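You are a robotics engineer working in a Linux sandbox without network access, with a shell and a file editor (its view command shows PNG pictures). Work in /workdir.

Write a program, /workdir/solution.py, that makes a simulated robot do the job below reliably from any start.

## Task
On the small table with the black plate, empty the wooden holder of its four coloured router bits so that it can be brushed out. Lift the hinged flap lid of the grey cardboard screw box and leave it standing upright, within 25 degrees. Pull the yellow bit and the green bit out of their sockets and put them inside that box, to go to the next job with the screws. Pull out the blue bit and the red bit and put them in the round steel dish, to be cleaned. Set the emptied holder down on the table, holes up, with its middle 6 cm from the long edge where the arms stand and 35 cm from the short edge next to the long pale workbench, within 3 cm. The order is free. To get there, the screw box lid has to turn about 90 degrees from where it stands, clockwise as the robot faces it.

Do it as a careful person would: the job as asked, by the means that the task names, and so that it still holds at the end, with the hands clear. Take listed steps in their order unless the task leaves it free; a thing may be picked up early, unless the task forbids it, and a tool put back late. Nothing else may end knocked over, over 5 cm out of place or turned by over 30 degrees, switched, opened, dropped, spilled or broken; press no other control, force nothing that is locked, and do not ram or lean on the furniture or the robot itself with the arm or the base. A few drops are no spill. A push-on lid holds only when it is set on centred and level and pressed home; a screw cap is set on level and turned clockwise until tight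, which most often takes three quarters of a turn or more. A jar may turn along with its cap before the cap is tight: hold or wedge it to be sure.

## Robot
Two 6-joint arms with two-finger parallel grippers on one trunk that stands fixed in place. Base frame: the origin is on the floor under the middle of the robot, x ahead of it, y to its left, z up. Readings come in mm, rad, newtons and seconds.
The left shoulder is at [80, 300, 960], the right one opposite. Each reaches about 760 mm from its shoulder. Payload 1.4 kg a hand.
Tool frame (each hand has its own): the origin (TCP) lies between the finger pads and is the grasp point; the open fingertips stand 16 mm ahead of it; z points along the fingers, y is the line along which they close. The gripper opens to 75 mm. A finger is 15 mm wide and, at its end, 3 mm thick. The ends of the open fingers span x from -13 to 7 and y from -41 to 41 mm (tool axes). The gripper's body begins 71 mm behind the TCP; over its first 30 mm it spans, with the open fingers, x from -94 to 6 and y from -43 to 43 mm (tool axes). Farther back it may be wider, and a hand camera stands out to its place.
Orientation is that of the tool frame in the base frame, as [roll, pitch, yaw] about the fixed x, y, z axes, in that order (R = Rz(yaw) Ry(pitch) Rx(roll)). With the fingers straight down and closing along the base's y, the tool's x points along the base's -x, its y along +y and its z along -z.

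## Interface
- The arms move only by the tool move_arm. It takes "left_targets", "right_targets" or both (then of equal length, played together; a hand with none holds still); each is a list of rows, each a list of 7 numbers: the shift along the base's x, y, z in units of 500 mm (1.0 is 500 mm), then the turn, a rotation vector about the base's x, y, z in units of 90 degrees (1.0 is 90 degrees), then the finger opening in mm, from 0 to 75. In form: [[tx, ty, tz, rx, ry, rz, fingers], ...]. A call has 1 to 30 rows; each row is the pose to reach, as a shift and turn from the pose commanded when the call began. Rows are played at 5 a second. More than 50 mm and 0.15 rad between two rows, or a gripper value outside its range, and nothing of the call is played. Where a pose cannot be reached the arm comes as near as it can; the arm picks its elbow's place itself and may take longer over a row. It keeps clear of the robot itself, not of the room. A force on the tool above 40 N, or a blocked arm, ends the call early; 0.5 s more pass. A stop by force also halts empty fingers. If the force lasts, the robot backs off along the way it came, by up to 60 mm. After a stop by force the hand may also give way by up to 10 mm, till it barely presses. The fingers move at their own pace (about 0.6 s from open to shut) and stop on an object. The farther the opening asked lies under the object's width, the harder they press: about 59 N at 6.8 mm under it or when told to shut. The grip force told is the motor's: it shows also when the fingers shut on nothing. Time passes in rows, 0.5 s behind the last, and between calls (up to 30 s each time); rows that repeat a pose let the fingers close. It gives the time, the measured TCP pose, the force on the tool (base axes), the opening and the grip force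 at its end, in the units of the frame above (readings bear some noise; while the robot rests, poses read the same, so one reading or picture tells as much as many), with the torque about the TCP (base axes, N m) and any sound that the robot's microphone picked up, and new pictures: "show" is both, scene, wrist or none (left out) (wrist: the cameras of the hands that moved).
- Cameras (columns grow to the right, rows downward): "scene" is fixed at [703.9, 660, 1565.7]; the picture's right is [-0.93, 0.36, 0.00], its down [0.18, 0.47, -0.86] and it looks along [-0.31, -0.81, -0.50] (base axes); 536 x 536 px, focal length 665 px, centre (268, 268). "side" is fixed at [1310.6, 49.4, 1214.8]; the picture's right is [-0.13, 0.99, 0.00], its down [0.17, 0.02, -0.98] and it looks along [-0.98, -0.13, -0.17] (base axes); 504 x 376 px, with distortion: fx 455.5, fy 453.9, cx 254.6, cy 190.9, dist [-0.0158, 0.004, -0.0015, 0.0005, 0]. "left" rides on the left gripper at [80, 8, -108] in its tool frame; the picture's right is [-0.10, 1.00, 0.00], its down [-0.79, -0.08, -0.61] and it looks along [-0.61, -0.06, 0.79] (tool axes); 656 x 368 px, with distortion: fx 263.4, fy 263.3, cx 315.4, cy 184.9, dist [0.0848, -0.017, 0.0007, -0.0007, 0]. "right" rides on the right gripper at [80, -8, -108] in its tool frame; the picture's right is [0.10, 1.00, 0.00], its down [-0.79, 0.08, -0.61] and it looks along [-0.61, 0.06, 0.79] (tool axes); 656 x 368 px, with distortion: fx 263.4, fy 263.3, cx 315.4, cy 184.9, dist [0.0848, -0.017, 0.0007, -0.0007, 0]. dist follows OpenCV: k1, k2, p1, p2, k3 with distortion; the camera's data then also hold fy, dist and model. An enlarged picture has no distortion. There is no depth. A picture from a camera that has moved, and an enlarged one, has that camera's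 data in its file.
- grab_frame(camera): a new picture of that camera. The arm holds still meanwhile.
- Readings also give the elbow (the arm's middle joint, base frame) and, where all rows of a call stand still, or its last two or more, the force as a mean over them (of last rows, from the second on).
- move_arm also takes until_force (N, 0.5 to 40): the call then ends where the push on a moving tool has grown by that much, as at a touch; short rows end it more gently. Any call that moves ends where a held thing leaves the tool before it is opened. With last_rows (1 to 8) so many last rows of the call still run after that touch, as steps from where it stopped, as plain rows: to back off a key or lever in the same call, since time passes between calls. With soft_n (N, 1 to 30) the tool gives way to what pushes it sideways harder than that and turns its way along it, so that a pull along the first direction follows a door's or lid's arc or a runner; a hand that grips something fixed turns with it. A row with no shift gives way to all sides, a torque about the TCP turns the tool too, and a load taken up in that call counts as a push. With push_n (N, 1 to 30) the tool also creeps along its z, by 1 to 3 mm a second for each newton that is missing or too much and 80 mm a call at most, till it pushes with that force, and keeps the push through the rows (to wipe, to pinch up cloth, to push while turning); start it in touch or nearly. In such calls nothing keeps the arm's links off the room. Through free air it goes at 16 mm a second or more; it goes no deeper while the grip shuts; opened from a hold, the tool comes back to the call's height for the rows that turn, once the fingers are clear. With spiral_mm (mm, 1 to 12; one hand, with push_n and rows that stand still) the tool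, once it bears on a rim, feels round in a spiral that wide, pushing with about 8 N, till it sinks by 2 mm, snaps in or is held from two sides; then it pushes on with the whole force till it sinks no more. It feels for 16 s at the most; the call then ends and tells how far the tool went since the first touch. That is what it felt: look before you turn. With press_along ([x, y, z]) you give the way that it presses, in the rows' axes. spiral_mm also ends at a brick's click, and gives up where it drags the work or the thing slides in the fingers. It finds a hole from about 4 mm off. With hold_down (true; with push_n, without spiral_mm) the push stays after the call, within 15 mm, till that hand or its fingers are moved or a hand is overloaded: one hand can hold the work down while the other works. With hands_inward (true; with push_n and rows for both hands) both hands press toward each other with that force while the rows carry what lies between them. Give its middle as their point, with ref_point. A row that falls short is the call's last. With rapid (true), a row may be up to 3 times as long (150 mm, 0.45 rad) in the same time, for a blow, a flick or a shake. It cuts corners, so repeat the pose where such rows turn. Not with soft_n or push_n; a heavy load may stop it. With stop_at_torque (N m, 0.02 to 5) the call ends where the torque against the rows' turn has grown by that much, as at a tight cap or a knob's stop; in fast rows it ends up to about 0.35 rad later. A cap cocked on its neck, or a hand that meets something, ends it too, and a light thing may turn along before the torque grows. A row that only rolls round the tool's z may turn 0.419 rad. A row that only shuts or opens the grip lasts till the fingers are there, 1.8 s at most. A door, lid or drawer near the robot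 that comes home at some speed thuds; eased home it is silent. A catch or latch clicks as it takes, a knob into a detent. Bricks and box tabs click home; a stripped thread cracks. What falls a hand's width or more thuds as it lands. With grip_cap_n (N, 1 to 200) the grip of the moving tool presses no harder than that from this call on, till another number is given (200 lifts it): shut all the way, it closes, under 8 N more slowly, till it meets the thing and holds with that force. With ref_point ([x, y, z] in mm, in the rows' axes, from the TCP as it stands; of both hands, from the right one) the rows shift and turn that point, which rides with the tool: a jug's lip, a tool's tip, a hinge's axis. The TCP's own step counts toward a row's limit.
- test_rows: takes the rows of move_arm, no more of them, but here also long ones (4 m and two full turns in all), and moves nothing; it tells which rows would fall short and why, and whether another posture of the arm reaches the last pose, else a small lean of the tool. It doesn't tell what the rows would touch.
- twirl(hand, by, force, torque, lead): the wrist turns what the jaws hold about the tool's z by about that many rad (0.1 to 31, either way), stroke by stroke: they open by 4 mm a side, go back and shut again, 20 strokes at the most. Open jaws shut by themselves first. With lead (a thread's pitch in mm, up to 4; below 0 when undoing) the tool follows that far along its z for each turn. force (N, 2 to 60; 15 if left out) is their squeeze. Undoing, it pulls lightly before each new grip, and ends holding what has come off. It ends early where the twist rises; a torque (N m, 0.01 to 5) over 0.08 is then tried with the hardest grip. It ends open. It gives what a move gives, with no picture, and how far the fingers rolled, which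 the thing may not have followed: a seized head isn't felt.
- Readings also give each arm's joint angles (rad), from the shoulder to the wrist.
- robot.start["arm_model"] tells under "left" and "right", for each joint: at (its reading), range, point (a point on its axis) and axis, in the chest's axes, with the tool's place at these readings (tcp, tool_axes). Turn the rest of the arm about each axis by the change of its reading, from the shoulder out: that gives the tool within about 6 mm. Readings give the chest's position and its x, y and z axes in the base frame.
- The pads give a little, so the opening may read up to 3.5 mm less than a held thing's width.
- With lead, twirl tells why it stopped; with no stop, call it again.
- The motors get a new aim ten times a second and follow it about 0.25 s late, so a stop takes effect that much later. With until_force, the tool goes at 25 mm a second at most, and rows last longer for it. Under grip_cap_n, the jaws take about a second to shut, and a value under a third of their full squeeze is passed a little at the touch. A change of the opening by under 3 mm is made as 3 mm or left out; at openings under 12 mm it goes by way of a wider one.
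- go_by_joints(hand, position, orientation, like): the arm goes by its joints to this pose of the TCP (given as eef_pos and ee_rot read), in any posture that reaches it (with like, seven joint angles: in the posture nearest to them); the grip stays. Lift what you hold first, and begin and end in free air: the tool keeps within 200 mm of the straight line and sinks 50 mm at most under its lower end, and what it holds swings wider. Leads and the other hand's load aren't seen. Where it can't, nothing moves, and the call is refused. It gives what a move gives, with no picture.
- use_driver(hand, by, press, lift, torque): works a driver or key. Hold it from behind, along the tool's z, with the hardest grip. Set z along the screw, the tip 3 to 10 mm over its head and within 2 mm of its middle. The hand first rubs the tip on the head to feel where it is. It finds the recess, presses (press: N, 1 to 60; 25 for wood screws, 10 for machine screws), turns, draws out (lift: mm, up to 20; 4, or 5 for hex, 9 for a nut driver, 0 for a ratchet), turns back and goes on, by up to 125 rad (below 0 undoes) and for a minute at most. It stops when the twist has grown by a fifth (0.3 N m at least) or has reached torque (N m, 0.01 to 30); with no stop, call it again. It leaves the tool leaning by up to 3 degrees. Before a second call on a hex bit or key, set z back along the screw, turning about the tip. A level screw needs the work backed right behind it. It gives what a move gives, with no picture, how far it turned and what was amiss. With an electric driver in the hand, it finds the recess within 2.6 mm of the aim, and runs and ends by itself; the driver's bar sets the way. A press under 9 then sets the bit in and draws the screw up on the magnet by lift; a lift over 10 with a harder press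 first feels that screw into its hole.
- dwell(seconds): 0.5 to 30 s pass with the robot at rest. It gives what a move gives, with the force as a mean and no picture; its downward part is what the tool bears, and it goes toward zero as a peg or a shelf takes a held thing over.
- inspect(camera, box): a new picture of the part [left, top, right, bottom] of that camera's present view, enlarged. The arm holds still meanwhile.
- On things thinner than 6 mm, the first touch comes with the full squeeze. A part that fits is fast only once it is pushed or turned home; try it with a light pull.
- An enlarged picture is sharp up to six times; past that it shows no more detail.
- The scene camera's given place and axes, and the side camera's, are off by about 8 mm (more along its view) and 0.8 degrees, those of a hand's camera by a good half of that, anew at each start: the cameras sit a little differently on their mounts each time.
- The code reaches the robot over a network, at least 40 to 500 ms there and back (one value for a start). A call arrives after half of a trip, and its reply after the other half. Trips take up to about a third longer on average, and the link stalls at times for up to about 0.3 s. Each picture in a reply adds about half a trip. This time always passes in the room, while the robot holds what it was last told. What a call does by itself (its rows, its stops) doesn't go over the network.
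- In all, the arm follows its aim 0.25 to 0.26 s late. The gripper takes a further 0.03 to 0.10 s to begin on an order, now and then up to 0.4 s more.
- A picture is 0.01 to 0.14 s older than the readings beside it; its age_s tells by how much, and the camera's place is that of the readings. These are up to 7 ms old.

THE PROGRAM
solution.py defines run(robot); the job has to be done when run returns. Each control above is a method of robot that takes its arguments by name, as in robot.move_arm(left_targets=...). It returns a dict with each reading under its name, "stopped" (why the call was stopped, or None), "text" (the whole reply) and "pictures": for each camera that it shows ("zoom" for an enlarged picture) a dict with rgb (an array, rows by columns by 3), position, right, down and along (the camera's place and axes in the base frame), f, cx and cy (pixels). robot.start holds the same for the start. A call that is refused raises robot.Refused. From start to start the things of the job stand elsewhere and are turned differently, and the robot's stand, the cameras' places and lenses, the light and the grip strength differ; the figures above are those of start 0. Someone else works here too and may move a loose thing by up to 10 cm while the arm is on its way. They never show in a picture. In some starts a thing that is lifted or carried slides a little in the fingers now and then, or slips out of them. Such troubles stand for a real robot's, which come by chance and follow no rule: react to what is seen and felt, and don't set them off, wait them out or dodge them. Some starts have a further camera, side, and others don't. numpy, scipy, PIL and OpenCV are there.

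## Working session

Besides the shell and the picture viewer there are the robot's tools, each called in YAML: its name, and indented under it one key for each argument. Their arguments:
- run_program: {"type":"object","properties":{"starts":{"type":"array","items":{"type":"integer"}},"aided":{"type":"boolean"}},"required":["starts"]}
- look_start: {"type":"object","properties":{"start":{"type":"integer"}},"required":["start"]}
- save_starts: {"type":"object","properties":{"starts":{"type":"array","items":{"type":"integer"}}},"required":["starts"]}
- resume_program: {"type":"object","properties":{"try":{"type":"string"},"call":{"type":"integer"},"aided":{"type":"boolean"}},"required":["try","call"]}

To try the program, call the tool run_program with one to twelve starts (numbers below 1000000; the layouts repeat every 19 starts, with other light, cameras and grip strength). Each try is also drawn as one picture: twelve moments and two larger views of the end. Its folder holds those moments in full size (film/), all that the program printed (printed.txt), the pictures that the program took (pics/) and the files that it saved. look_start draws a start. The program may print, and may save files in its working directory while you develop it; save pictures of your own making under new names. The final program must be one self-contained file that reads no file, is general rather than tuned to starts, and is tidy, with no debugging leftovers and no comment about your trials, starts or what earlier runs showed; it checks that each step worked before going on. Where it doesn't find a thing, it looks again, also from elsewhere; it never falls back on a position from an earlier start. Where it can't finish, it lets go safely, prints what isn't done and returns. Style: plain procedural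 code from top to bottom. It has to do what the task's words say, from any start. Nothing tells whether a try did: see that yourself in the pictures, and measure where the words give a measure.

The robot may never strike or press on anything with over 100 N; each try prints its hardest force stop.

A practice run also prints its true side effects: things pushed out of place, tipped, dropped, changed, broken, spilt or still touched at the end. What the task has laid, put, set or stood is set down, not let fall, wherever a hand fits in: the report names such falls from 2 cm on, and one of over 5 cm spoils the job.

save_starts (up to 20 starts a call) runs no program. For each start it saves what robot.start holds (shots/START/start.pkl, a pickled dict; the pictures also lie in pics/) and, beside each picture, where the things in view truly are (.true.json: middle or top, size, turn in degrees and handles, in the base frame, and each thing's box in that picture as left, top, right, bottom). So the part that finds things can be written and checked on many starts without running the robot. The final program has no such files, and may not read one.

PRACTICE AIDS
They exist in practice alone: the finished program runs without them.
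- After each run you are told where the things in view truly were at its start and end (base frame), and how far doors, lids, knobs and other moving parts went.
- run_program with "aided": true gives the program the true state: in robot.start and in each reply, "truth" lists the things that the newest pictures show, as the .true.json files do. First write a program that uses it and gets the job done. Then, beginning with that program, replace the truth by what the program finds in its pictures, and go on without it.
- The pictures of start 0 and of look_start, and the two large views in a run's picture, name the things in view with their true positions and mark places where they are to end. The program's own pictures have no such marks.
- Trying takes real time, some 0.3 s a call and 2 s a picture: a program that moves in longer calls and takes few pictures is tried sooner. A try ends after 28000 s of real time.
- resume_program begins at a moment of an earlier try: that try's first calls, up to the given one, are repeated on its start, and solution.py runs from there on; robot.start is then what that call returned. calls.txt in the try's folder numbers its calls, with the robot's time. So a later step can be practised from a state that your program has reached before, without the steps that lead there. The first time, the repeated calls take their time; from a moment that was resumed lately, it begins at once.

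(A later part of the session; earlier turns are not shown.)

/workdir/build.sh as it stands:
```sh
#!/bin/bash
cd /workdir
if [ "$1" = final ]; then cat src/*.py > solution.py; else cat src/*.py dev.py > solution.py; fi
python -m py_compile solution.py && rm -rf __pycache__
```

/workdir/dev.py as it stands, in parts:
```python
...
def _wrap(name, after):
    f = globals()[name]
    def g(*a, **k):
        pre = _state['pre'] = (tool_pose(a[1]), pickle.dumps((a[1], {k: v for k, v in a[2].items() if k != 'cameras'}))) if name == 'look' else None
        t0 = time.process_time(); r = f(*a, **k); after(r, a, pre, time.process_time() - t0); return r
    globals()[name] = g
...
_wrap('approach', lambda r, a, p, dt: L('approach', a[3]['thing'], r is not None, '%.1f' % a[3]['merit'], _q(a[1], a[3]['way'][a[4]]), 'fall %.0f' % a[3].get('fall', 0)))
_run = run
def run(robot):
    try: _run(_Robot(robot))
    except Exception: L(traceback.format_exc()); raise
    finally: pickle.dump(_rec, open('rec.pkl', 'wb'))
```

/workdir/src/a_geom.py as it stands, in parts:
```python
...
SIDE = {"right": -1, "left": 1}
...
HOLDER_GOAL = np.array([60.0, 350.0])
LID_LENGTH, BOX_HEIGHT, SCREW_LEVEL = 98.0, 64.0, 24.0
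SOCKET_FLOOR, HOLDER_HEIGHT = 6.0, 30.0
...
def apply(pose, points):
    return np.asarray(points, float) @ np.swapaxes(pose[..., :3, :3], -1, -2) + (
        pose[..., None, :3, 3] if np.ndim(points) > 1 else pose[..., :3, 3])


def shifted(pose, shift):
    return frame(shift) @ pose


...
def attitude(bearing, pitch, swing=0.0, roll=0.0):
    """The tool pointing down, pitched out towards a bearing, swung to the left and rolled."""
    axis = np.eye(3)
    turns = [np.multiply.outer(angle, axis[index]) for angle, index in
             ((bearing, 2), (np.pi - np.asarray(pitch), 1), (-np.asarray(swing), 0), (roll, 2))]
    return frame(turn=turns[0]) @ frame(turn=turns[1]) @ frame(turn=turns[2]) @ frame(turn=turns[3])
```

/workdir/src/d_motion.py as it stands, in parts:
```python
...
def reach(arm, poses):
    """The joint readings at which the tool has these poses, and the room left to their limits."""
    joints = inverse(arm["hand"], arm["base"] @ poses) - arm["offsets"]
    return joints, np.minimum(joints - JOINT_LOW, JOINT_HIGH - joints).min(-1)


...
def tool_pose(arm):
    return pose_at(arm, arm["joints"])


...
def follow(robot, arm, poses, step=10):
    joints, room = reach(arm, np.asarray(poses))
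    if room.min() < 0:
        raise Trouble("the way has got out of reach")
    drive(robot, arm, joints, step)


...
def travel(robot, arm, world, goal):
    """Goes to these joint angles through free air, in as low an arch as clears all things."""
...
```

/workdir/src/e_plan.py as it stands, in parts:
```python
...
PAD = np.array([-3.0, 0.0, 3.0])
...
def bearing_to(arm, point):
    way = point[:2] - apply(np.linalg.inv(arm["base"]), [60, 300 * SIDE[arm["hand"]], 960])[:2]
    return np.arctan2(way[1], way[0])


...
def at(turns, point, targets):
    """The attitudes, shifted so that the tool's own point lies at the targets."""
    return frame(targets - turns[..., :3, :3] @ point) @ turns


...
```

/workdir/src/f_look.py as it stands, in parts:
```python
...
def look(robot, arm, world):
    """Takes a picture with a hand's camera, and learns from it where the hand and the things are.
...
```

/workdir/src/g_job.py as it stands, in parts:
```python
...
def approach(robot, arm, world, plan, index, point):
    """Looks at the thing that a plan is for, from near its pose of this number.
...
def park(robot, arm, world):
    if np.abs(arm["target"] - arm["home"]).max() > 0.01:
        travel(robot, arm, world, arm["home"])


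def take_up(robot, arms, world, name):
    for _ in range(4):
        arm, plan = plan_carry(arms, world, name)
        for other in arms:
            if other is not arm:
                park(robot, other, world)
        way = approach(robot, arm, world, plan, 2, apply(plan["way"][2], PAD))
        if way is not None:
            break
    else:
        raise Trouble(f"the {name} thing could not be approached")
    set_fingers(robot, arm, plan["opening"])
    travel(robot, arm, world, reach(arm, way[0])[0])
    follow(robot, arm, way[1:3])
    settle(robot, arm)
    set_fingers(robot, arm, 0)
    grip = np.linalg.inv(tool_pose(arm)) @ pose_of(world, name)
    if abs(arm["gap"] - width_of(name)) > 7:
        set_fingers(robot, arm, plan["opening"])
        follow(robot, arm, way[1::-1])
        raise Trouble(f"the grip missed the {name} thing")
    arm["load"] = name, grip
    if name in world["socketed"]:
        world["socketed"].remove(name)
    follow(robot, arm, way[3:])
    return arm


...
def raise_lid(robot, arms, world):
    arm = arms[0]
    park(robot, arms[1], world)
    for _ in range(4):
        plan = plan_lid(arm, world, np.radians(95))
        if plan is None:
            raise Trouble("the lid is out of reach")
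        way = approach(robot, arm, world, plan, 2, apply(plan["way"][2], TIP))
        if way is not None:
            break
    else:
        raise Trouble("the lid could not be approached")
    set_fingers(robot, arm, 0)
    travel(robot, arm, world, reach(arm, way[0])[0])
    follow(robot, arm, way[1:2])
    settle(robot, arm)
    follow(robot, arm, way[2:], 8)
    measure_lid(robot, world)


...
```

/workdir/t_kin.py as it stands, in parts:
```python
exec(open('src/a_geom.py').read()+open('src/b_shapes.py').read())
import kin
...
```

```bash
cd /workdir; cut -c1-260 runs/006_start4/log.txt | sed 's/np.float64//g' | head -130
```

```text
   0.0 #2 find ('dish',) True dish [-1.2  0.2 -0. ] 0s
   0.0 #4 find ('holder',) True dish [-1.2  0.2 -0. ] holder [ 0.8 -0.1  0.1] 1s
   0.0 #6 find ('box',) True dish [-1.2  0.2 -0. ] holder [ 0.8 -0.1  0.1] box [ -0.6  -0.9 199.5  -1.5] 2s
   0.0 #6 mount [  79.9   -4.2 -109.2] 0.85
   0.0 #6 mount [  81.6   11.5 -116.5] 0.89
   0.0 #6 plan_carry red right -2.7 p19 s-31 r-56 4s
  12.1 #7   travel right [127.5 172.7  99.3] err [ 0.   1.1 -2. ] gap 74.9 F [-11.3, -4.0, -4.7]
  12.1 #8 look right at [154.9 186.9  96.7] surprise [27.3 14.1 -2.6] [-0.4 -3.7  4.3] {'table': '0.86/163', 'dish': '0.68/79', 'holder': '0.81/126', 'box': '0.00/0'} dish [-1.7 -1.3 -0. ] holder [ 1.2  0.5 -0.1] box [ -0.6  -0.9 199.5  -1.5]
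  12.1 #8 approach red True -2.7 p18 s-31 r-51 fall 0
  14.0 #9   set_fingers right [155.5 187.5  94.7] err [ 0.6  1.7 -4. ] gap 27.1 F [-5.8, -2.1, -2.3]
  15.1 #10   travel right [128.8 164.7  93.8] err [ 1.4 -1.9 -5.7] gap 27.1 F [11.2, 1.7, 3.5]
  16.8 #11   follow right [129.8 188.8  55.7] err [ 0.  -0.5 -1. ] gap 27.1 F [0.5, -0.5, 2.2]
  16.8 #11   settle right [129.8 188.8  55.7] err [ 0.  -0.5 -1. ] gap 27.1 F [0.5, -0.5, 2.2]
  18.2 #12   set_fingers right [129.5 189.2  54.6] err [-0.3 -0.1 -2.1] gap 14.9 F [2.0, 0.2, 2.4]
  20.0 #13    truth red [128. 193.  80.] yaw -90.0 tilt 0 now None
  20.0 #13   follow right [130.5 187.5  96.3] err [ 0.6 -1.8 -5.5] gap 14.9 F [-6.8, -3.4, -2.5]
  23.5 #14    truth red [186. 213.  92.] yaw -149.0 tilt 17 now None
  26.5 #15    truth red [263. 237.  56.] yaw 163.0 tilt 41 now None
  26.5 #15   travel right [260.  230.3  73.6] err [ -2.2  -1.5 -11.7] gap 14.9 F [14.9, 5.4, 0.8]
  26.5 #16    truth red [263. 237.  59.] yaw 163.0 tilt 41 now None
  26.5 #16 look right at [259.4 227.6  68.8] surprise [-0.6 -2.7 -4.8] [-1.4  0.3 -0.8] {'table': '0.90/39', 'dish': '0.83/74', 'holder': '0.00/0', 'box': '0.80/65'} dish [-3.1 -0.5 -0. ] holder [ 1.2  0.5 -0.1] box [  0.6  -0.6 198.7  -1.5]
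  26.5 #16 approach dish True -11.5 p48 s-6 r67 fall 25
  27.6 #17    truth red [283. 249.  81.] yaw 163.0 tilt 43 now None
  27.6 #17   travel right [277.9 240.3  91.2] err [-2.5 -2.8 -0. ] gap 14.9 F [-13.8, -4.9, -3.2]
  29.3 #18    truth red [284. 251.  31.] yaw 163.0 tilt 43 now None
  29.3 #18   follow right [278.8 240.9  42. ] err [-1.6 -2.2 -3.2] gap 14.9 F [5.9, 1.7, 2.2]
  30.7 #19    truth red [311. 242.  12.] yaw -13.0 tilt 87 now None
  30.7 #19   set_fingers right [278.9 241.4  42.7] err [-1.6 -1.8 -2.5] gap 27.7 F [-6.4, -2.2, -1.3]
  32.5 #20   follow right [280.8 242.4  91. ] err [ 0.3 -0.7 -0.2] gap 27.7 F [-14.5, -6.5, -3.6]
  32.5 #21 look right at [280.3 243.   92.2] surprise [-0.5  0.6  1.2] [ 0.1 -0.4  0. ] {'table': '0.84/31', 'dish': '0.77/65', 'holder': '0.00/0', 'box': '0.71/96'} dish [-2.8 -0.4 -0. ] holder [ 1.2  0.5 -0.1] box [  0.2  -0.6 198.7  -1.5]
  32.5 #21 plan_carry blue right -1.8 p25 s-53 r-54 3s
  41.3 #23   travel right [127.2 133.3  93.8] err [ 0.1  0.4 -2.7] gap 27.7 F [5.1, -0.2, 2.6]
  41.3 #24 look right at [126.3 136.1  94.8] surprise [-0.9  2.8  1. ] [ 1.2 -0.2  0.1] {'table': '0.89/145', 'dish': '0.82/79', 'holder': '0.69/114', 'box': '0.75/18'} dish [-4.  -4.6 -0. ] holder [ 0.3 -0.1 -0.1] box [  0.2  -0.6 198.7  -1.5]
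  41.3 #24 approach blue True -1.8 p24 s-52 r-54 fall 0
  42.8 #25   set_fingers right [125.4 135.7  93.4] err [-0.8  0.1 -4. ] gap 31.7 F [-0.3, 0.6, 0.1]
  43.6 #26   travel right [123.5 120.3  89.9] err [-1.9 -3.9 -2.3] gap 31.7 F [4.1, 0.3, 2.7]
  45.4 #27   follow right [127.7 155.3  58.7] err [-1.2 -1.4 -0.5] gap 31.7 F [0.6, -0.4, 1.5]
  46.1 #28   settle right [129.2 157.4  59. ] err [ 0.3  0.6 -0.3] gap 31.7 F [-3.8, -1.3, 0.1]
  47.5 #29    truth blue [130. 161.  35.] yaw -70.0 tilt 2 now None
  47.5 #29   set_fingers right [129.1 157.5  59.1] err [ 0.2  0.8 -0.2] gap 19.1 F [-3.6, 0.2, 0.0]
  49.5 #30    truth yellow [128. 129.  34.] yaw -50.0 tilt 0 now None
  49.5 #30    truth green [128.  97.  42.] yaw -30.0 tilt 0 now None
  49.5 #30    truth blue [129. 160.  80.] yaw -70.0 tilt 2 now None
  49.5 #30    truth holder [128. 145.  15.] yaw -90.0 tilt 0 now None
  49.5 #30   follow right [130.  154.2 103.7] err [ 1.2 -2.6 -0.5] gap 19.1 F [9.3, 1.4, 1.1]
  53.8 #31    truth blue [179. 199.  98.] yaw -137.0 tilt 33 now None
  57.3 #32    truth blue [263. 247.  59.] yaw 164.0 tilt 50 now None
  57.3 #32   travel right [256.7 232.   77.5] err [-2.5 -1.1 -8.3] gap 19.5 F [12.3, 6.1, 2.0]
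  57.3 #33 look right at [256.2 230.3  75.1] surprise [-0.6 -1.7 -2.4] [-0.9 -0.   0. ] {'table': '0.80/36', 'dish': '0.73/58', 'holder': '0.00/0', 'box': '0.77/90'} dish [-3.5 -0.9 -0. ] holder [ 1.3 -0.1 -0.1] box [  0.4  -1.1 198.8  -1.9]
  57.3 #33 approach dish True -8.3 p42 s15 r90 fall 22
  58.5 #34    truth blue [285. 256.  72.] yaw 164.0 tilt 51 now None
  58.5 #34   travel right [278.8 237.2  86.2] err [-2.  -0.5 -4.4] gap 19.5 F [-12.9, -5.7, -3.7]
  60.3 #35    truth blue [287. 257.  26.] yaw 165.0 tilt 51 now None
  60.3 #35   follow right [279.7 239.5  41.5] err [-1.2  1.8 -3.1] gap 19.5 F [8.4, 4.0, 1.4]
  61.6 #36    truth blue [294. 256.  12.] yaw 160.0 tilt 86 now None
  61.6 #36    truth red [312. 243.  12.] yaw -13.0 tilt 87 now None
  61.6 #36   set_fingers right [280.  239.   41.6] err [-0.8  1.2 -2.9] gap 33.3 F [6.6, 2.2, 0.3]
  63.4 #37   follow right [282.3 237.2  91.8] err [ 1.5 -0.5  1.3] gap 33.3 F [-1.7, -0.2, -0.7]
  63.4 #38 look right at [280.2 240.1  93.6] surprise [-2.1  2.9  1.8] [ 0.2 -0.1  0.1] {'table': '0.82/38', 'dish': '0.89/47', 'holder': '0.00/0', 'box': '0.79/98'} dish [-2.2  0.6 -0. ] holder [ 1.3 -0.1 -0.1] box [ -0.2  -1.2 199.   -2.5]
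  63.4 #38 plan_lid ('-7.7', 'p71 s-50 r-81', array([10.3,  7.5,  5.2,  2. ,  2.5,  3.1,  3.5,  3.8,  4.1,  4.2])) 0s
  73.4 #40   travel right [256.8  17.1  58.9] err [-1.6  0.5 -2.7] gap 33.3 F [-1.1, -1.3, 2.7]
  73.4 #41 look right at [259.   19.2  56. ] surprise [ 2.2  2.1 -2.9] [ 1.   0.4 -0.6] {'table': '0.78/14', 'dish': '0.69/30', 'holder': '0.00/0', 'box': '0.75/153'} dish [-2.   0.5 -0. ] holder [ 1.3 -0.1 -0.1] box [ -0.7   0.3 199.1  -1.6]
  73.4 #41 approach box True -7.7 p70 s-51 r-83 fall 0
  75.0 #42   set_fingers right [258.9  19.   55.5] err [-1.7  0.6 -3.1] gap 0.0 F [0.1, 0.2, 2.1]
  76.4 #43   travel right [255.1  82.7  56.7] err [-1.9 -1.1 -1.9] gap 0.0 F [1.4, -0.4, 3.1]
  77.3 #44   follow right [272.6  87.6  51.2] err [ 0.5 -1.4  1.9] gap 0.0 F [-3.3, 0.3, 0.0]
  79.7 #47   settle right [272.1  90.4  49.7] err [0.  1.4 0.4] gap 0.0 F [5.0, 0.1, -2.6]
  83.6 #48    truth lid [342. 122. 100.] yaw None tilt None now 45.3
  87.4 #49    truth lid [376. 134. 113.] yaw None tilt None now 91.5
  87.4 #49   follow right [355.8 117.3 173. ] err [ 1.  -0.4 -4. ] gap 0.0 F [-1.1, 0.0, -2.8]
  87.4 #50 PRINT lid 91.24174526281112
  87.4 #50 plan_carry green right -0.8 p14 s-22 r-50 1s
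  92.4 #51   travel right [121.8  70.7 111.2] err [ 1.1 -0.4 -1.1] gap 0.0 F [10.8, 1.4, 4.1]
  92.4 #52 look right at [122.5  69.2 111. ] surprise [ 0.7 -1.5 -0.2] [ 0.4 -0.1  0.3] {'table': '0.90/140', 'dish': '0.67/63', 'holder': '0.75/171', 'box': '0.73/215'} dish [-4.1 -1.1 -0. ] holder [ 0.9 -0.5  0.4] box [ -0.3   0.1 199.5  90.2]
  92.4 #52 approach green True -0.8 p14 s-22 r-49 fall 0
  94.1 #53   set_fingers right [121.5  69.2 109.5] err [-0.  -0.5 -2.5] gap 24.1 F [3.0, 0.2, 0.0]
  94.9 #54   travel right [124.5  77.4 109.5] err [1.6 0.8 0.8] gap 24.1 F [-5.7, -1.0, -2.8]
  96.7 #55   follow right [127.3  92.2  60.7] err [-0.7 -0.5 -1.7] gap 24.1 F [0.5, -0.6, 2.0]
  99.0 #58   settle right [128.4  90.5  62.4] err [ 0.5 -2.2 -0. ] gap 24.1 F [-6.8, -1.3, -2.1]
 100.4 #59    truth green [129.  97.  42.] yaw -30.0 tilt 0 now None
 100.4 #59   set_fingers right [128.2  90.4  62.4] err [ 0.2 -2.3 -0.1] gap 11.6 F [-4.7, 0.7, 0.2]
 102.2 #60    truth green [128.  96.  85.] yaw -30.0 tilt 1 now None
 102.2 #60   follow right [127.1  90.4 105.2] err [-0.9 -2.3 -2.2] gap 11.6 F [-7.1, -0.3, -3.4]
 106.3 #61    truth green [294.  90.  94.] yaw 13.0 tilt 63 now None
 106.3 #61   travel right [277.9  77.6 103.8] err [ -2.    0.5 -11.1] gap 11.6 F [2.3, -0.7, 3.1]
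 106.3 #62 look right at [277.3  77.5 104.1] surprise [-0.6 -0.1  0.3] [-0.   0.2 -0.2] {'table': '0.68/90', 'dish': '0.85/20', 'holder': '0.71/9', 'box': '0.73/156'} dish [-4.1 -1.1 -0. ] holder [ 0.9 -0.5  0.4] box [ -0.8  -0.1 199.   91.7]
 106.3 #62 approach box True -4.1 p56 s-39 r-103 fall 14
 107.4 #63    truth green [311. 112.  84.] yaw 13.0 tilt 62 now None
 107.4 #63   travel right [294.  100.7  94.7] err [ -2.3   2.5 -10. ] gap 11.6 F [-7.5, -1.6, -1.0]
 109.2 #64    truth green [309. 112.  38.] yaw 13.0 tilt 63 now None
 109.2 #64   follow right [292.5  99.5  49.2] err [-3.8  1.4 -7.5] gap 11.6 F [3.0, -0.5, 1.8]
 110.5 #65    truth green [309. 112.  34.] yaw 20.0 tilt 64 now None
 110.5 #65   set_fingers right [293.3  98.7  50.5] err [-2.9  0.6 -6.3] gap 24.4 F [-1.3, -0.1, 0.2]
 112.3 #66    truth green [299. 126.  21.] yaw 100.0 tilt 92 now None
 112.3 #66   follow right [296.6  98.5 103.8] err [ 0.3  0.4 -1. ] gap 24.4 F [-3.0, 0.5, -3.1]
 112.3 #67 look right at [295.9  99.9 102.5] surprise [-0.7  1.4 -1.2] [0.1 0.2 0.3] {'table': '0.65/79', 'dish': '0.89/38', 'holder': '0.98/1', 'box': '0.74/159'} dish [-0.8 -1.  -0. ] holder [ 0.9 -0.5  0.4] box [ -1.3   0.3 199.2  91.9]
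 112.3 #67 plan_carry yellow right -6.4 p15 s-2 r3 2s
 120.4 #69   travel right [118.3 123.9 102.9] err [-0.3  0.1  1.8] gap 24.4 F [3.8, 1.3, 1.8]
 120.4 #70 look right at [119.1 123.2 104.7] surprise [ 0.8 -0.6  1.8] [ 0.4 -0.2  0.1] {'table': '0.91/159', 'dish': '0.91/19', 'holder': '0.81/145', 'box': '0.64/53'} dish [-0.8 -1.  -0. ] holder [0.6 0.1 0.3] box [ -0.4   1.6 199.8  91.9]
 120.4 #70 approach yellow True -6.4 p15 s-1 r3 fall 0
 122.0 #71   set_fingers right [119.2 123.3 103.5] err [-0.2  0.1  1. ] gap 38.6 F [0.1, -0.1, 0.5]
 122.8 #72   travel right [116.3 123.6  98.4] err [ 0.3  0.3 -2.4] gap 38.6 F [4.9, 0.9, 1.5]
 124.5 #73   follow right [125.5 128.   51.7] err [ 0.1  0.4 -0.4] gap 38.6 F [-6.1, -2.5, 0.0]
 124.5 #73   settle right [125.5 128.   51.7] err [ 0.1  0.4 -0.4] gap 38.6 F [-6.1, -2.5, 0.0]
 125.9 #74   set_fingers right [126.2 128.1  51.5] err [ 0.9  0.6 -0.6] gap 26.4 F [-0.9, -0.4, 1.9]
 127.7 #75    truth yellow [125. 128.  79.] yaw -49.0 tilt 1 now None
 127.7 #75   follow right [123.2 127.   95.9] err [-2.1 -0.5 -1.2] gap 26.4 F [-7.8, -3.4, -4.3]
 133.0 #76    truth yellow [277. 144. 107.] yaw -132.0 tilt 53 now None
 133.0 #76   travel right [263.  139.8 117.4] err [-3.1 -0.7 -9.7] gap 26.4 F [-5.1, -0.9, -0.9]
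 133.0 #77 look right at [261.5 143.1 116.9] surprise [-1.5  3.3 -0.4] [-0.8 -0.2  0.4] {'table': '0.88/20', 'dish': '0.77/13', 'holder': '0.00/0', 'box': '0.75/194'} dish [-0.8 -1.  -0. ] holder [0.6 0.1 0.3] box [  0.7   0.1 199.4  92.2]
 133.0 #77 approach box True -7.0 p55 s16 r91 fall 20
 134.3 #78    truth yellow [326. 113.  83.] yaw -134.0 tilt 53 now None
 134.3 #78   travel right [311.8 113.   94.9] err [-3.1 -3.2 -9.9] gap 26.4 F [-9.8, -2.5, -1.9]
 136.1 #79    truth lid [376. 134. 113.] yaw None tilt None now 91.6
 136.1 #79    truth yellow [328. 113.  37.] yaw -134.0 tilt 53 now None
 136.1 #79   follow right [312.6 115.3  48.9] err [-2.3 -0.9 -8. ] gap 26.4 F [0.6, -1.2, 1.4]
 137.4 #80    truth yellow [328. 113.  32.] yaw -133.0 tilt 56 now None
 137.4 #80   set_fingers right [313.2 115.4  49.4] err [-1.7 -0.7 -7.5] gap 39.3 F [-1.9, -1.1, 0.6]
 139.2 #81    truth yellow [323. 107.  24.] yaw -102.0 tilt 78 now None
 139.2 #81    truth green [299. 126.  21.] yaw 99.0 tilt 92 now None
 139.2 #81   follow right [315.  114.9 102. ] err [ 0.  -1.2 -2.8] gap 39.3 F [-1.1, -0.9, -2.3]
 139.2 #82 look right at [315.3 112.4  99.3] surprise [ 0.3 -2.6 -2.7] [ 0.1  0.1 -0.1] {'table': '0.97/9', 'dish': '0.00/0', 'holder': '0.00/0', 'box': '0.77/177'} dish [-0.8 -1.  -0. ] holder [0.6 0.1 0.3] box [  0.6  -0.9 199.6  91.8]
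 139.2 #82 plan_carry holder right -1.0 p10 s-29 r-64 0s
 143.7 #83    truth yellow [323. 107.  24.] yaw -101.0 tilt 78 now None
 147.7 #84   travel right [131.2 111.3  69.7] err [ 2.4 -2.2  2. ] gap 39.3 F [1.1, 0.9, 0.9]
 147.7 #85 look right at [132.6 111.4  72.1] surprise [1.4 0.1 2.4] [0.2 0.2 0.2] {'table': '0.85/146', 'dish': '0.76/57', 'holder': '0.82/107', 'box': '0.71/34'} dish [-1.4 -4.  -0. ] holder [ 1.4 -0.5  0.3] box [  0.8   0.  199.2  91.8]
 147.7 #85 approach holder True -1.0 p10 s-29 r-64 fall 0
 149.3 #86   set_fingers right [132.1 111.4  70.4] err [ 2.2 -2.2  0.5] gap 68.3 F [-1.4, -0.9, 0.5]
 150.1 #87   travel right [130.4 117.8  58.7] err [ 0.9 -2.7 -6. ] gap 68.3 F [-3.0, -1.2, -1.3]
 151.8 #88   follow right [128.2 141.2  19.7] err [-1.2  0.8 -0.4] gap 68.3 F [0.0, 0.1, 1.3]
```

View /workdir/runs/006_start4/film.png

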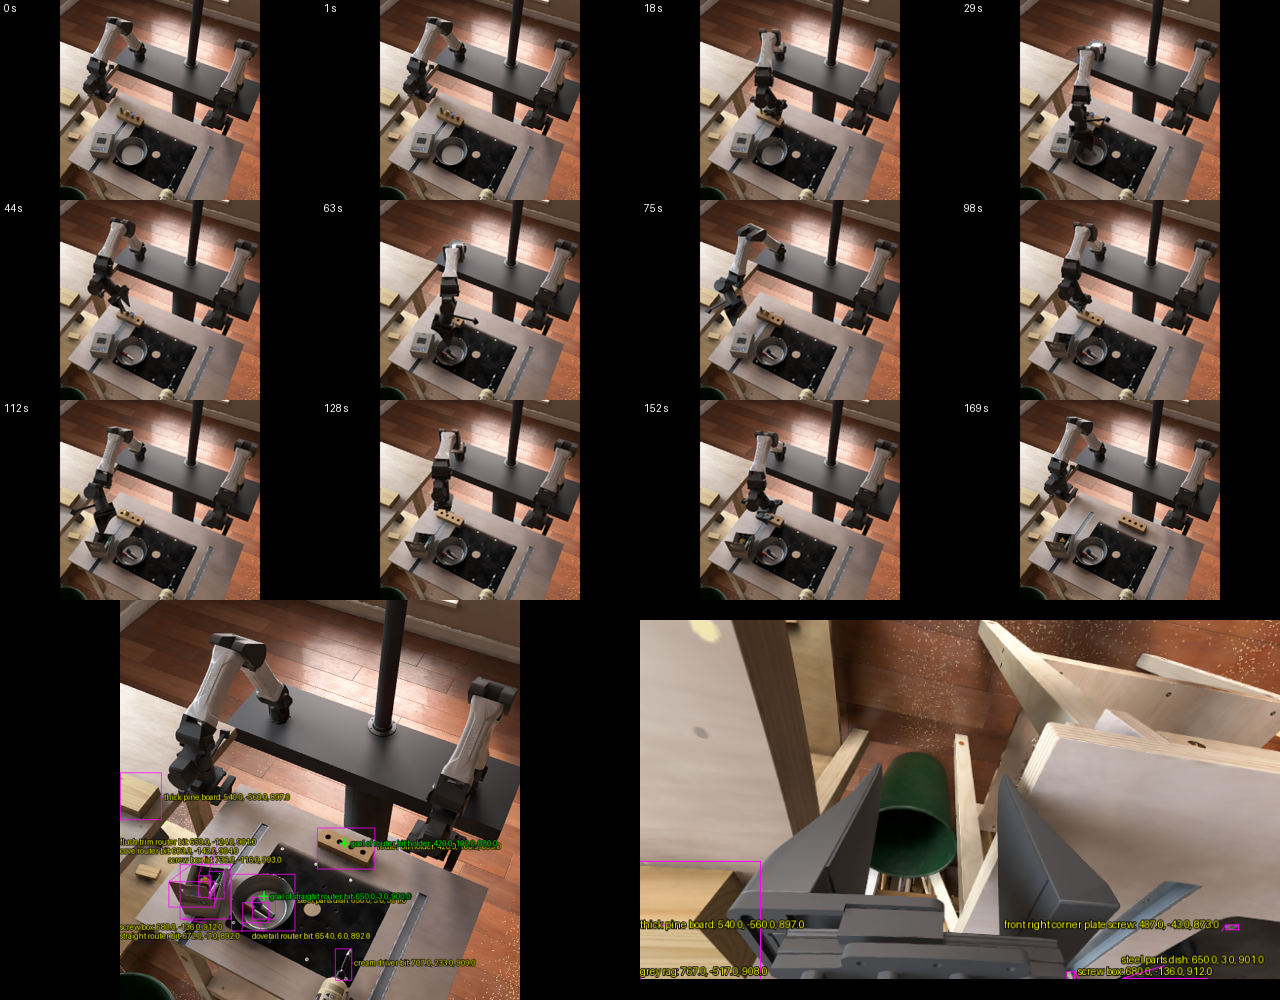

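```bash
cd /workdir; python - <<'EOF'
s=open('src/a_geom.py').read()
s=s.replace('98.0, 64.0, 24.0','98.0, 64.0, 15.0')
open('src/a_geom.py','w').write(s)
s=open('src/g_job.py').read()
s=s.replace('''def take_up(''','''def first_look(robot, arm, world):
    """Lets a hand see the table from well above, before it comes near to anything."""
    spot = np.array([60, 350 + 130 * SIDE[arm["hand"]], 170])
    follow(robot, arm, [shifted(tool_pose(arm), [-30, 0, 60])], 32)
    travel(robot, arm, world, reach(arm, at(attitude(bearing_to(arm, spot), 0.45), np.zeros(3), spot))[0])
    look(robot, arm, world)


def take_up(''')
s=s.replace('''        way = approach(robot, arm, world, plan, 2, apply(plan["way"][2], PAD))''','''        if not arm["sightings"]:
            first_look(robot, arm, world)
        way = approach(robot, arm, world, plan, 2, apply(plan["way"][2], PAD))''')
s=s.replace('''    arm = arms[0]
    park(robot, arms[1], world)
''','''    arm = arms[0]
    park(robot, arms[1], world)
    if not arm["sightings"]:
        first_look(robot, arm, world)
''')
open('src/g_job.py','w').write(s)
s=open('dev.py').read()
s=s.replace("_run = run","""_plays = []
_wrap('play', lambda r, a, p, dt: _plays.append((a[1]['hand'], a[2], a[1]['target'], a[1]['joints'], a[1]['load'][:1], _state['o'][a[1]['hand'] + '_eef_pos'], _state['o'][a[1]['hand'] + '_ee_rot'])))
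_run = run""").replace("finally: pickle.dump(_rec, open('rec.pkl', 'wb'))","finally: pickle.dump(_rec, open('rec.pkl', 'wb')); pickle.dump(_plays, open('plays.pkl', 'wb'))")
open('dev.py','w').write(s)
EOF
./build.sh; ls runs/006_start4
```

```text
calls.txt
film
film.png
log.txt
pics
printed.txt
rec.pkl
solution.py
```

run_program:
  starts: [0,1,3,8,15]
  aided: true

```text
start 0: the program ran to its end; ended at 180 s after 115 calls; force stops 0; side effects: parts dish was pushed out of place; picture: runs/007_start0/film.png
truly, at the start (base frame, mm): screw box lid middle [599.0, -313.0, 945.0], turned to -0.0 degrees (shut 0.0, open 150.0); cove router bit middle [489.0, -221.0, 914.0], turned -50.0 degrees; screw box middle [598.0, -305.0, 912.0], turned -177.0 degrees; flush trim router bit middle [489.0, -253.0, 922.0], turned -30.0 degrees; dovetail router bit middle [489.0, -189.0, 915.0], turned -70.0 degrees; steel parts dish middle [625.0, -65.0, 901.0], turned 136.0 degrees; straight router bit middle [489.0, -157.0, 918.0], turned -90.0 degrees; router bit holder middle [489.0, -205.0, 895.0], turned -90.0 degrees; router table front edge top [400.0, 0.0, 880.0], turned -90.0 degrees; front right middle plate screw middle [487.0, -47.0, 873.0], slid to -0.0 (shut 0.0, open 8.0); front left middle plate screw middle [488.0, 49.0, 873.0], slid to -0.0 (shut 0.0, open 8.0); thick pine board middle [540.0, -660.0, 897.0], turned -87.0 degrees; cream driver bit middle [707.0, 133.0, 909.0], turned to -0.0 degrees (shut 0.0, open 360.0)
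truly, at the end (base frame, mm): screw box lid middle [602.0, -366.0, 993.0], turned to 93.7 degrees (shut 0.0, open 150.0); cove router bit middle [591.0, -295.0, 906.0], turned -28.0 degrees; screw box middle [598.0, -305.0, 912.0], turned -177.0 degrees; flush trim router bit middle [614.0, -299.0, 902.0], turned -24.0 degrees; dovetail router bit middle [568.0, 67.0, 888.0], turned -161.0 degrees; steel parts dish middle [594.0, -118.0, 901.0], turned 167.0 degrees; straight router bit middle [697.0, 136.0, 888.0], turned -179.0 degrees; router bit holder middle [417.0, -8.0, 895.0], turned -95.0 degrees; router table front edge top [400.0, 0.0, 880.0], turned -90.0 degrees; front right corner plate screw middle [487.0, -143.0, 873.0], slid to -0.0 (shut 0.0, open 8.0); front right middle plate screw middle [487.0, -47.0, 873.0], slid to -0.0 (shut 0.0, open 8.0); front left middle plate screw middle [488.0, 49.0, 873.0], slid to -0.0 (shut 0.0, open 8.0); thick pine board middle [540.0, -660.0, 897.0], turned -87.0 degrees; cream driver bit middle [707.0, 133.0, 909.0], turned to -0.0 degrees (shut 0.0, open 360.0)
truly, parts that move: screw box lid turns from 0 (shut) to 150 (open) degrees: -0 at the start, -0 to 93.7 on the way, 93.7 at the end; front right middle plate screw slides from 0 (shut) to 8 (open) mm: -0 at the start, -0 to -0 on the way, -0 at the end; front left middle plate screw slides from 0 (shut) to 8 (open) mm: -0 at the start, -0 to -0 on the way, -0 at the end; cream driver bit turns from 0 (shut) to 360 (open) degrees: -0 at the start, -0 to -0 on the way, -0 at the end; back right corner plate screw slides from 0 (shut) to 8 (open) mm: -0 at the start, -0 to -0 on the way, -0 at the end; front left corner plate screw slides from 0 (shut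) to 8 (open) mm: -0 at the start, -0 to -0 on the way, -0 at the end; right side plate screw slides from 0 (shut) to 8 (open) mm: -0 at the start, -0 to -0 on the way, -0 at the end; cream driver trigger slides from 0 (shut) to 8 (open) mm: -0 at the start, -0 to -0 on the way, -0 at the end
the dish is not where it was
lid 68.7549354156988

start 1: the program ran to its end; ended at 1 s after 5 calls; force stops 0; side effects: none; picture: runs/007_start1/film.png
truly, at the start (base frame, mm): screw box lid middle [737.0, -249.0, 945.0], turned to -0.0 degrees (shut 0.0, open 150.0); cove router bit middle [489.0, -221.0, 914.0], turned -50.0 degrees; screw box middle [736.0, -241.0, 912.0], turned -171.0 degrees; flush trim router bit middle [489.0, -253.0, 922.0], turned -30.0 degrees; dovetail router bit middle [489.0, -189.0, 915.0], turned -70.0 degrees; steel parts dish middle [565.0, 20.0, 901.0], turned -40.0 degrees; straight router bit middle [489.0, -157.0, 918.0], turned -90.0 degrees; router bit holder middle [489.0, -205.0, 895.0], turned -90.0 degrees; router table front edge top [400.0, 0.0, 880.0], turned -90.0 degrees; front right middle plate screw middle [487.0, -47.0, 873.0], slid to -0.0 (shut 0.0, open 8.0); front left middle plate screw middle [488.0, 49.0, 873.0], slid to -0.0 (shut 0.0, open 8.0); thick pine board middle [540.0, -660.0, 897.0], turned -87.0 degrees; cream driver bit middle [707.0, 133.0, 909.0], turned to -0.0 degrees (shut 0.0, open 360.0)
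truly, at the end (base frame, mm): screw box lid middle [737.0, -249.0, 945.0], turned to -0.0 degrees (shut 0.0, open 150.0); cove router bit middle [489.0, -221.0, 914.0], turned -50.0 degrees; screw box middle [736.0, -241.0, 912.0], turned -171.0 degrees; flush trim router bit middle [489.0, -253.0, 922.0], turned -30.0 degrees; dovetail router bit middle [489.0, -189.0, 915.0], turned -70.0 degrees; steel parts dish middle [565.0, 20.0, 901.0], turned -40.0 degrees; straight router bit middle [489.0, -157.0, 918.0], turned -90.0 degrees; router bit holder middle [489.0, -205.0, 895.0], turned -90.0 degrees; router table front edge top [400.0, 0.0, 880.0], turned -90.0 degrees; front right middle plate screw middle [487.0, -47.0, 873.0], slid to -0.0 (shut 0.0, open 8.0); front left middle plate screw middle [488.0, 49.0, 873.0], slid to -0.0 (shut 0.0, open 8.0); thick pine board middle [540.0, -660.0, 897.0], turned -87.0 degrees; back left corner plate screw middle [711.0, 144.0, 876.0], slid to 3.0 (shut 0.0, open 8.0); cream driver bit middle [707.0, 133.0, 909.0], turned to -0.0 degrees (shut 0.0, open 360.0)
truly, parts that move: screw box lid turns from 0 (shut) to 150 (open) degrees: -0 at the start, -0 to -0 on the way, -0 at the end; front right middle plate screw slides from 0 (shut) to 8 (open) mm: -0 at the start, -0 to -0 on the way, -0 at the end; front left middle plate screw slides from 0 (shut) to 8 (open) mm: -0 at the start, -0 to -0 on the way, -0 at the end; cream driver bit turns from 0 (shut) to 360 (open) degrees: -0 at the start, -0 to -0 on the way, -0 at the end; front left corner plate screw slides from 0 (shut) to 8 (open) mm: -0 at the start, -0 to -0 on the way, -0 at the end; left side plate screw slides from 0 (shut) to 8 (open)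 mm: -0 at the start, -0 to -0 on the way, -0 at the end; back left corner plate screw slides from 0 (shut) to 8 (open) mm: 3 at the start, 3 to 3 on the way, 3 at the end
not done: the dish was not found

start 3: the program ran to its end; ended at 4 s after 5 calls; force stops 0; side effects: none; picture: runs/007_start3/film.png
truly, at the start (base frame, mm): screw box lid middle [620.0, -191.0, 945.0], turned to -0.0 degrees (shut 0.0, open 150.0); cove router bit middle [489.0, -121.0, 914.0], turned -50.0 degrees; screw box middle [628.0, -195.0, 912.0], turned 64.0 degrees; flush trim router bit middle [489.0, -153.0, 922.0], turned -30.0 degrees; dovetail router bit middle [489.0, -89.0, 915.0], turned -70.0 degrees; steel parts dish middle [564.0, 124.0, 901.0], turned -42.0 degrees; straight router bit middle [489.0, -57.0, 918.0], turned -90.0 degrees; router bit holder middle [489.0, -105.0, 895.0], turned -90.0 degrees; router table front edge top [400.0, 100.0, 880.0], turned -90.0 degrees; front left corner plate screw middle [488.0, 245.0, 873.0], slid to -0.0 (shut 0.0, open 8.0); thick pine board middle [540.0, -560.0, 897.0], turned -87.0 degrees; front right middle plate screw middle [487.0, 53.0, 873.0], slid to -0.0 (shut 0.0, open 8.0); cream driver bit middle [707.0, 233.0, 909.0], turned to -0.0 degrees (shut 0.0, open 360.0)
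truly, at the end (base frame, mm): screw box lid middle [620.0, -191.0, 945.0], turned to -0.0 degrees (shut 0.0, open 150.0); cove router bit middle [489.0, -121.0, 914.0], turned -50.0 degrees; screw box middle [628.0, -195.0, 912.0], turned 64.0 degrees; flush trim router bit middle [489.0, -153.0, 922.0], turned -30.0 degrees; dovetail router bit middle [489.0, -89.0, 915.0], turned -70.0 degrees; steel parts dish middle [564.0, 124.0, 901.0], turned -42.0 degrees; straight router bit middle [489.0, -57.0, 918.0], turned -90.0 degrees; router bit holder middle [489.0, -105.0, 895.0], turned -90.0 degrees; router table front edge top [400.0, 100.0, 880.0], turned -90.0 degrees; front left corner plate screw middle [488.0, 245.0, 873.0], slid to -0.0 (shut 0.0, open 8.0); thick pine board middle [540.0, -560.0, 897.0], turned -87.0 degrees; front right middle plate screw middle [487.0, 53.0, 873.0], slid to -0.0 (shut 0.0, open 8.0); right side plate screw middle [600.0, -43.0, 873.0], slid to -0.0 (shut 0.0, open 8.0); back right corner plate screw middle [712.0, -43.0, 873.0], slid to -0.0 (shut 0.0, open 8.0); cream driver bit middle [707.0, 233.0, 909.0], turned to -0.0 degrees (shut 0.0, open 360.0); back left middle plate screw middle [711.0, 149.0, 873.0], slid to -0.0 (shut 0.0, open 8.0)
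truly, parts that move: screw box lid turns from 0 (shut) to 150 (open) degrees: -0 at the start, -0 to -0 on the way, -0 at the end; front left corner plate screw slides from 0 (shut) to 8 (open) mm: -0 at the start, -0 to -0 on the way, -0 at the end; front right middle plate screw slides from 0 (shut) to 8 (open) mm: -0 at the start, -0 to -0 on the way, -0 at the end; cream driver bit turns from 0 (shut) to 360 (open) degrees: -0 at the start, -0 to -0 on the way, -0 at the end; front left middle plate screw slides from 0 (shut) to 8 (open) mm: -0 at the start, -0 to -0 on the way, -0 at the end; left side plate screw slides from 0 (shut) to 8 (open) mm: -0 at the start, -0 to -0 on the way, -0 at the end; back left corner plate screw slides from 0 (shut) to 8 (open) mm: 3 at the start, 3 to 3 on the way, 3 at the end; back right corner plate screw slides from 0 (shut) to 8 (open) mm: -0 at the start, -0 to -0 on the way, -0 at the end
not done: the dish was not found

start 8: the program crashed; ended at 122 s after 72 calls; force stops 0; side effects: flush trim bit is still touched; picture: runs/007_start8/film.png
truly, at the start (base frame, mm): screw box lid middle [745.0, -195.0, 945.0], turned to -0.0 degrees (shut 0.0, open 150.0); cove router bit middle [489.0, -121.0, 914.0], turned -50.0 degrees; screw box middle [739.0, -189.0, 912.0], turned -135.0 degrees; flush trim router bit middle [489.0, -153.0, 922.0], turned -30.0 degrees; dovetail router bit middle [489.0, -89.0, 915.0], turned -70.0 degrees; steel parts dish middle [639.0, 76.0, 901.0], turned -163.0 degrees; straight router bit middle [489.0, -57.0, 918.0], turned -90.0 degrees; router bit holder middle [489.0, -105.0, 895.0], turned -90.0 degrees; router table front edge top [400.0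, 100.0, 880.0], turned -90.0 degrees; front left corner plate screw middle [488.0, 245.0, 873.0], slid to -0.0 (shut 0.0, open 8.0); thick pine board middle [540.0, -560.0, 897.0], turned -87.0 degrees; front right middle plate screw middle [487.0, 53.0, 873.0], slid to -0.0 (shut 0.0, open 8.0); pencil middle [635.0, -600.0, 884.0], turned -86.0 degrees; cream driver bit middle [707.0, 233.0, 909.0], turned to -0.0 degrees (shut 0.0, open 360.0); grey rag middle [767.0, -517.0, 908.0], its own corners [[732.0, -454.0, 885.0], [831.0, -526.0, 887.0], [672.0, -630.0, 915.0], [804.0, -493.0, 944.0]], 20% lying open
truly, at the end (base frame, mm): screw box lid middle [745.0, -195.0, 945.0], turned to -0.0 degrees (shut 0.0, open 150.0); cove router bit middle [505.0, -141.0, 915.0], turned -66.0 degrees; screw box middle [739.0, -189.0, 912.0], turned -135.0 degrees; flush trim router bit middle [661.0, -213.0, 975.0], turned -100.0 degrees; dovetail router bit middle [641.0, 60.0, 892.0], turned 110.0 degrees; steel parts dish middle [639.0, 76.0, 901.0], turned -163.0 degrees; straight router bit middle [631.0, 106.0, 892.0], turned 111.0 degrees; router bit holder middle [504.0, -122.0, 895.0], turned -92.0 degrees; router table front edge top [400.0, 100.0, 880.0], turned -90.0 degrees; back right corner plate screw middle [712.0, -43.0, 873.0], slid to -0.0 (shut 0.0, open 8.0); front right corner plate screw middle [487.0, -43.0, 873.0], slid to -0.0 (shut 0.0, open 8.0); front right middle plate screw middle [487.0, 53.0, 873.0], slid to -0.0 (shut 0.0, open 8.0); grey rag middle [767.0, -517.0, 908.0], its own corners [[732.0, -454.0, 885.0], [831.0, -526.0, 887.0], [672.0, -630.0, 915.0], [804.0, -493.0, 944.0]], 20% lying open; thick pine board middle [540.0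, -560.0, 897.0], turned -87.0 degrees; pencil middle [635.0, -600.0, 884.0], turned -86.0 degrees; cream driver bit middle [707.0, 233.0, 909.0], turned to -0.0 degrees (shut 0.0, open 360.0)
truly, parts that move: screw box lid turns from 0 (shut) to 150 (open) degrees: -0 at the start, -0 to -0 on the way, -0 at the end; front left corner plate screw slides from 0 (shut) to 8 (open) mm: -0 at the start, -0 to -0 on the way, -0 at the end; front right middle plate screw slides from 0 (shut) to 8 (open) mm: -0 at the start, -0 to -0 on the way, -0 at the end; cream driver bit turns from 0 (shut) to 360 (open) degrees: -0 at the start, -0 to -0 on the way, -0 at the end; right side plate screw slides from 0 (shut) to 8 (open) mm: -0 at the start, -0 to -0 on the way, -0 at the end; cream driver trigger slides from 0 (shut) to 8 (open) mm: -0 at the start, -0 to -0 on the way, -0 at the end; cream driver direction switch slides from -4 (shut) to 4 (open) mm: -4 at the start, -4 to -4 on the way, -4 at the end; front left middle plate screw slides from 0 (shut) to 8 (open) mm: -0 at the start, -0 to -0 on the way, -0 at the end
lid -1.1577999340747593
the holder is not where it was
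Traceback (most recent call last):
  File "solution.py", line 1325, in run
    try: _run(_Robot(robot))
         ~~~~^^^^^^^^^^^^^^^
  File "solution.py", line 1261, in run
    put_down(robot, take_up(robot, arms, world, name), world)
    ~~~~~~~~^^^^^^^^^^^^^^^^^^^^^^^^^^^^^^^^^^^^^^^^^^^^^^^^^
  File "solution.py", line 1208, in put_down
    travel(robot, arm, world, reach(arm, way[0])[0])
    ~~~~~~^^^^^^^^^^^^^^^^^^^^^^^^^^^^^^^^^^^^^^^^^^
  File "solution.py", line 1298, in g
    t0 = time.process_time(); r = f(*a, **k); after(r, a, pre, time.process_time() - t0); return r
                                  ~^^^^^^^^^
  File "solution.py", line 823, in travel
    drive(robot, arm, [end for begin, end in zip(corners, corners[1:]) if np.abs(end - begin).max() > 1e-6] or [goal], 32)
    ~~~~~^^^^^^^^^^^^^^^^^^^^^^^^^^^^^^^^^^^^^^^^^^^^^^^^^^^^^^^^^^^^^^^^^^^^^^^^^^^^^^^^^^^^^^^^^^^^^^^^^^^^^^^^^^^^^^^^^
  File "solution.py", line 768, in drive
    play(robot, arm, np.array(commands))
    ~~~~^^^^^^^^^^^^^^^^^^^^^^^^^^^^^^^^
  File "solution.py", line 1298, in g
    t0 = time.process_time(); r = f(*a, **k); after(r, a, pre, time.process_time() - t0); return r
                                  ~^^^^^^^^^
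  File "solution.py", line 741, in play
    reply = robot.move_arm(**{hand + "_targets": rows.tolist()})
  File "solution.py", line 1286, in call
    o = getattr(s.r, name)(**kw); _state['n'] += 1; _state['t'] = o.get('t', _state['t']); _state['o'] = o
Refused: row 1 steps farther than a row can; nothing moved

start 15: the program ran to its end; ended at 4 s after 5 calls; force stops 0; side effects: none; picture: runs/007_start15/film.png
truly, at the start (base frame, mm): screw box lid middle [676.0, -180.0, 945.0], turned to -0.0 degrees (shut 0.0, open 150.0); cove router bit middle [489.0, -121.0, 914.0], turned -50.0 degrees; screw box middle [683.0, -185.0, 912.0], turned 52.0 degrees; flush trim router bit middle [489.0, -153.0, 922.0], turned -30.0 degrees; dovetail router bit middle [489.0, -89.0, 915.0], turned -70.0 degrees; steel parts dish middle [604.0, 24.0, 901.0], turned 88.0 degrees; straight router bit middle [489.0, -57.0, 918.0], turned -90.0 degrees; router bit holder middle [489.0, -105.0, 895.0], turned -90.0 degrees; router table front edge top [400.0, 100.0, 880.0], turned -90.0 degrees; thick pine board middle [540.0, -560.0, 897.0], turned -87.0 degrees; front right middle plate screw middle [487.0, 53.0, 873.0], slid to -0.0 (shut 0.0, open 8.0); pencil middle [635.0, -600.0, 884.0], turned -86.0 degrees; cream driver bit middle [707.0, 233.0, 909.0], turned to -0.0 degrees (shut 0.0, open 360.0); grey rag middle [767.0, -517.0, 908.0], its own corners [[732.0, -454.0, 885.0], [831.0, -526.0, 887.0], [672.0, -630.0, 915.0], [804.0, -493.0, 944.0]], 20% lying open
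truly, at the end (base frame, mm): screw box lid middle [676.0, -180.0, 945.0], turned to -0.0 degrees (shut 0.0, open 150.0); cove router bit middle [489.0, -121.0, 914.0], turned -50.0 degrees; screw box middle [683.0, -185.0, 912.0], turned 52.0 degrees; flush trim router bit middle [489.0, -153.0, 922.0], turned -30.0 degrees; dovetail router bit middle [489.0, -89.0, 915.0], turned -70.0 degrees; steel parts dish middle [604.0, 24.0, 901.0], turned 88.0 degrees; straight router bit middle [489.0, -57.0, 918.0], turned -90.0 degrees; router bit holder middle [489.0, -105.0, 895.0], turned -90.0 degrees; router table front edge top [400.0, 100.0, 880.0], turned -90.0 degrees; front left middle plate screw middle [488.0, 149.0, 873.0], slid to -0.0 (shut 0.0, open 8.0); thick pine board middle [540.0, -560.0, 897.0], turned -87.0 degrees; left side plate screw middle [599.0, 245.0, 873.0], slid to -0.0 (shut 0.0, open 8.0); front right middle plate screw middle [487.0, 53.0, 873.0], slid to -0.0 (shut 0.0, open 8.0); pencil middle [635.0, -600.0, 884.0], turned -86.0 degrees; cream driver bit middle [707.0, 233.0, 909.0], turned to -0.0 degrees (shut 0.0, open 360.0); grey rag middle [767.0, -517.0, 908.0], its own corners [[732.0, -454.0, 885.0], [831.0, -526.0, 887.0], [672.0, -630.0, 915.0], [804.0, -493.0, 944.0]], 20% lying open
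truly, parts that move: screw box lid turns from 0 (shut) to 150 (open) degrees: -0 at the start, -0 to -0 on the way, -0 at the end; front right middle plate screw slides from 0 (shut) to 8 (open) mm: -0 at the start, -0 to -0 on the way, -0 at the end; cream driver bit turns from 0 (shut) to 360 (open) degrees: -0 at the start, -0 to -0 on the way, -0 at the end; right side plate screw slides from 0 (shut) to 8 (open) mm: -0 at the start, -0 to -0 on the way, -0 at the end; back right corner plate screw slides from 0 (shut) to 8 (open) mm: -0 at the start, -0 to -0 on the way, -0 at the end; front left middle plate screw slides from 0 (shut) to 8 (open) mm: -0 at the start, -0 to -0 on the way, -0 at the end; left side plate screw slides from 0 (shut) to 8 (open) mm: -0 at the start, -0 to -0 on the way, -0 at the end
not done: the dish was not found
```

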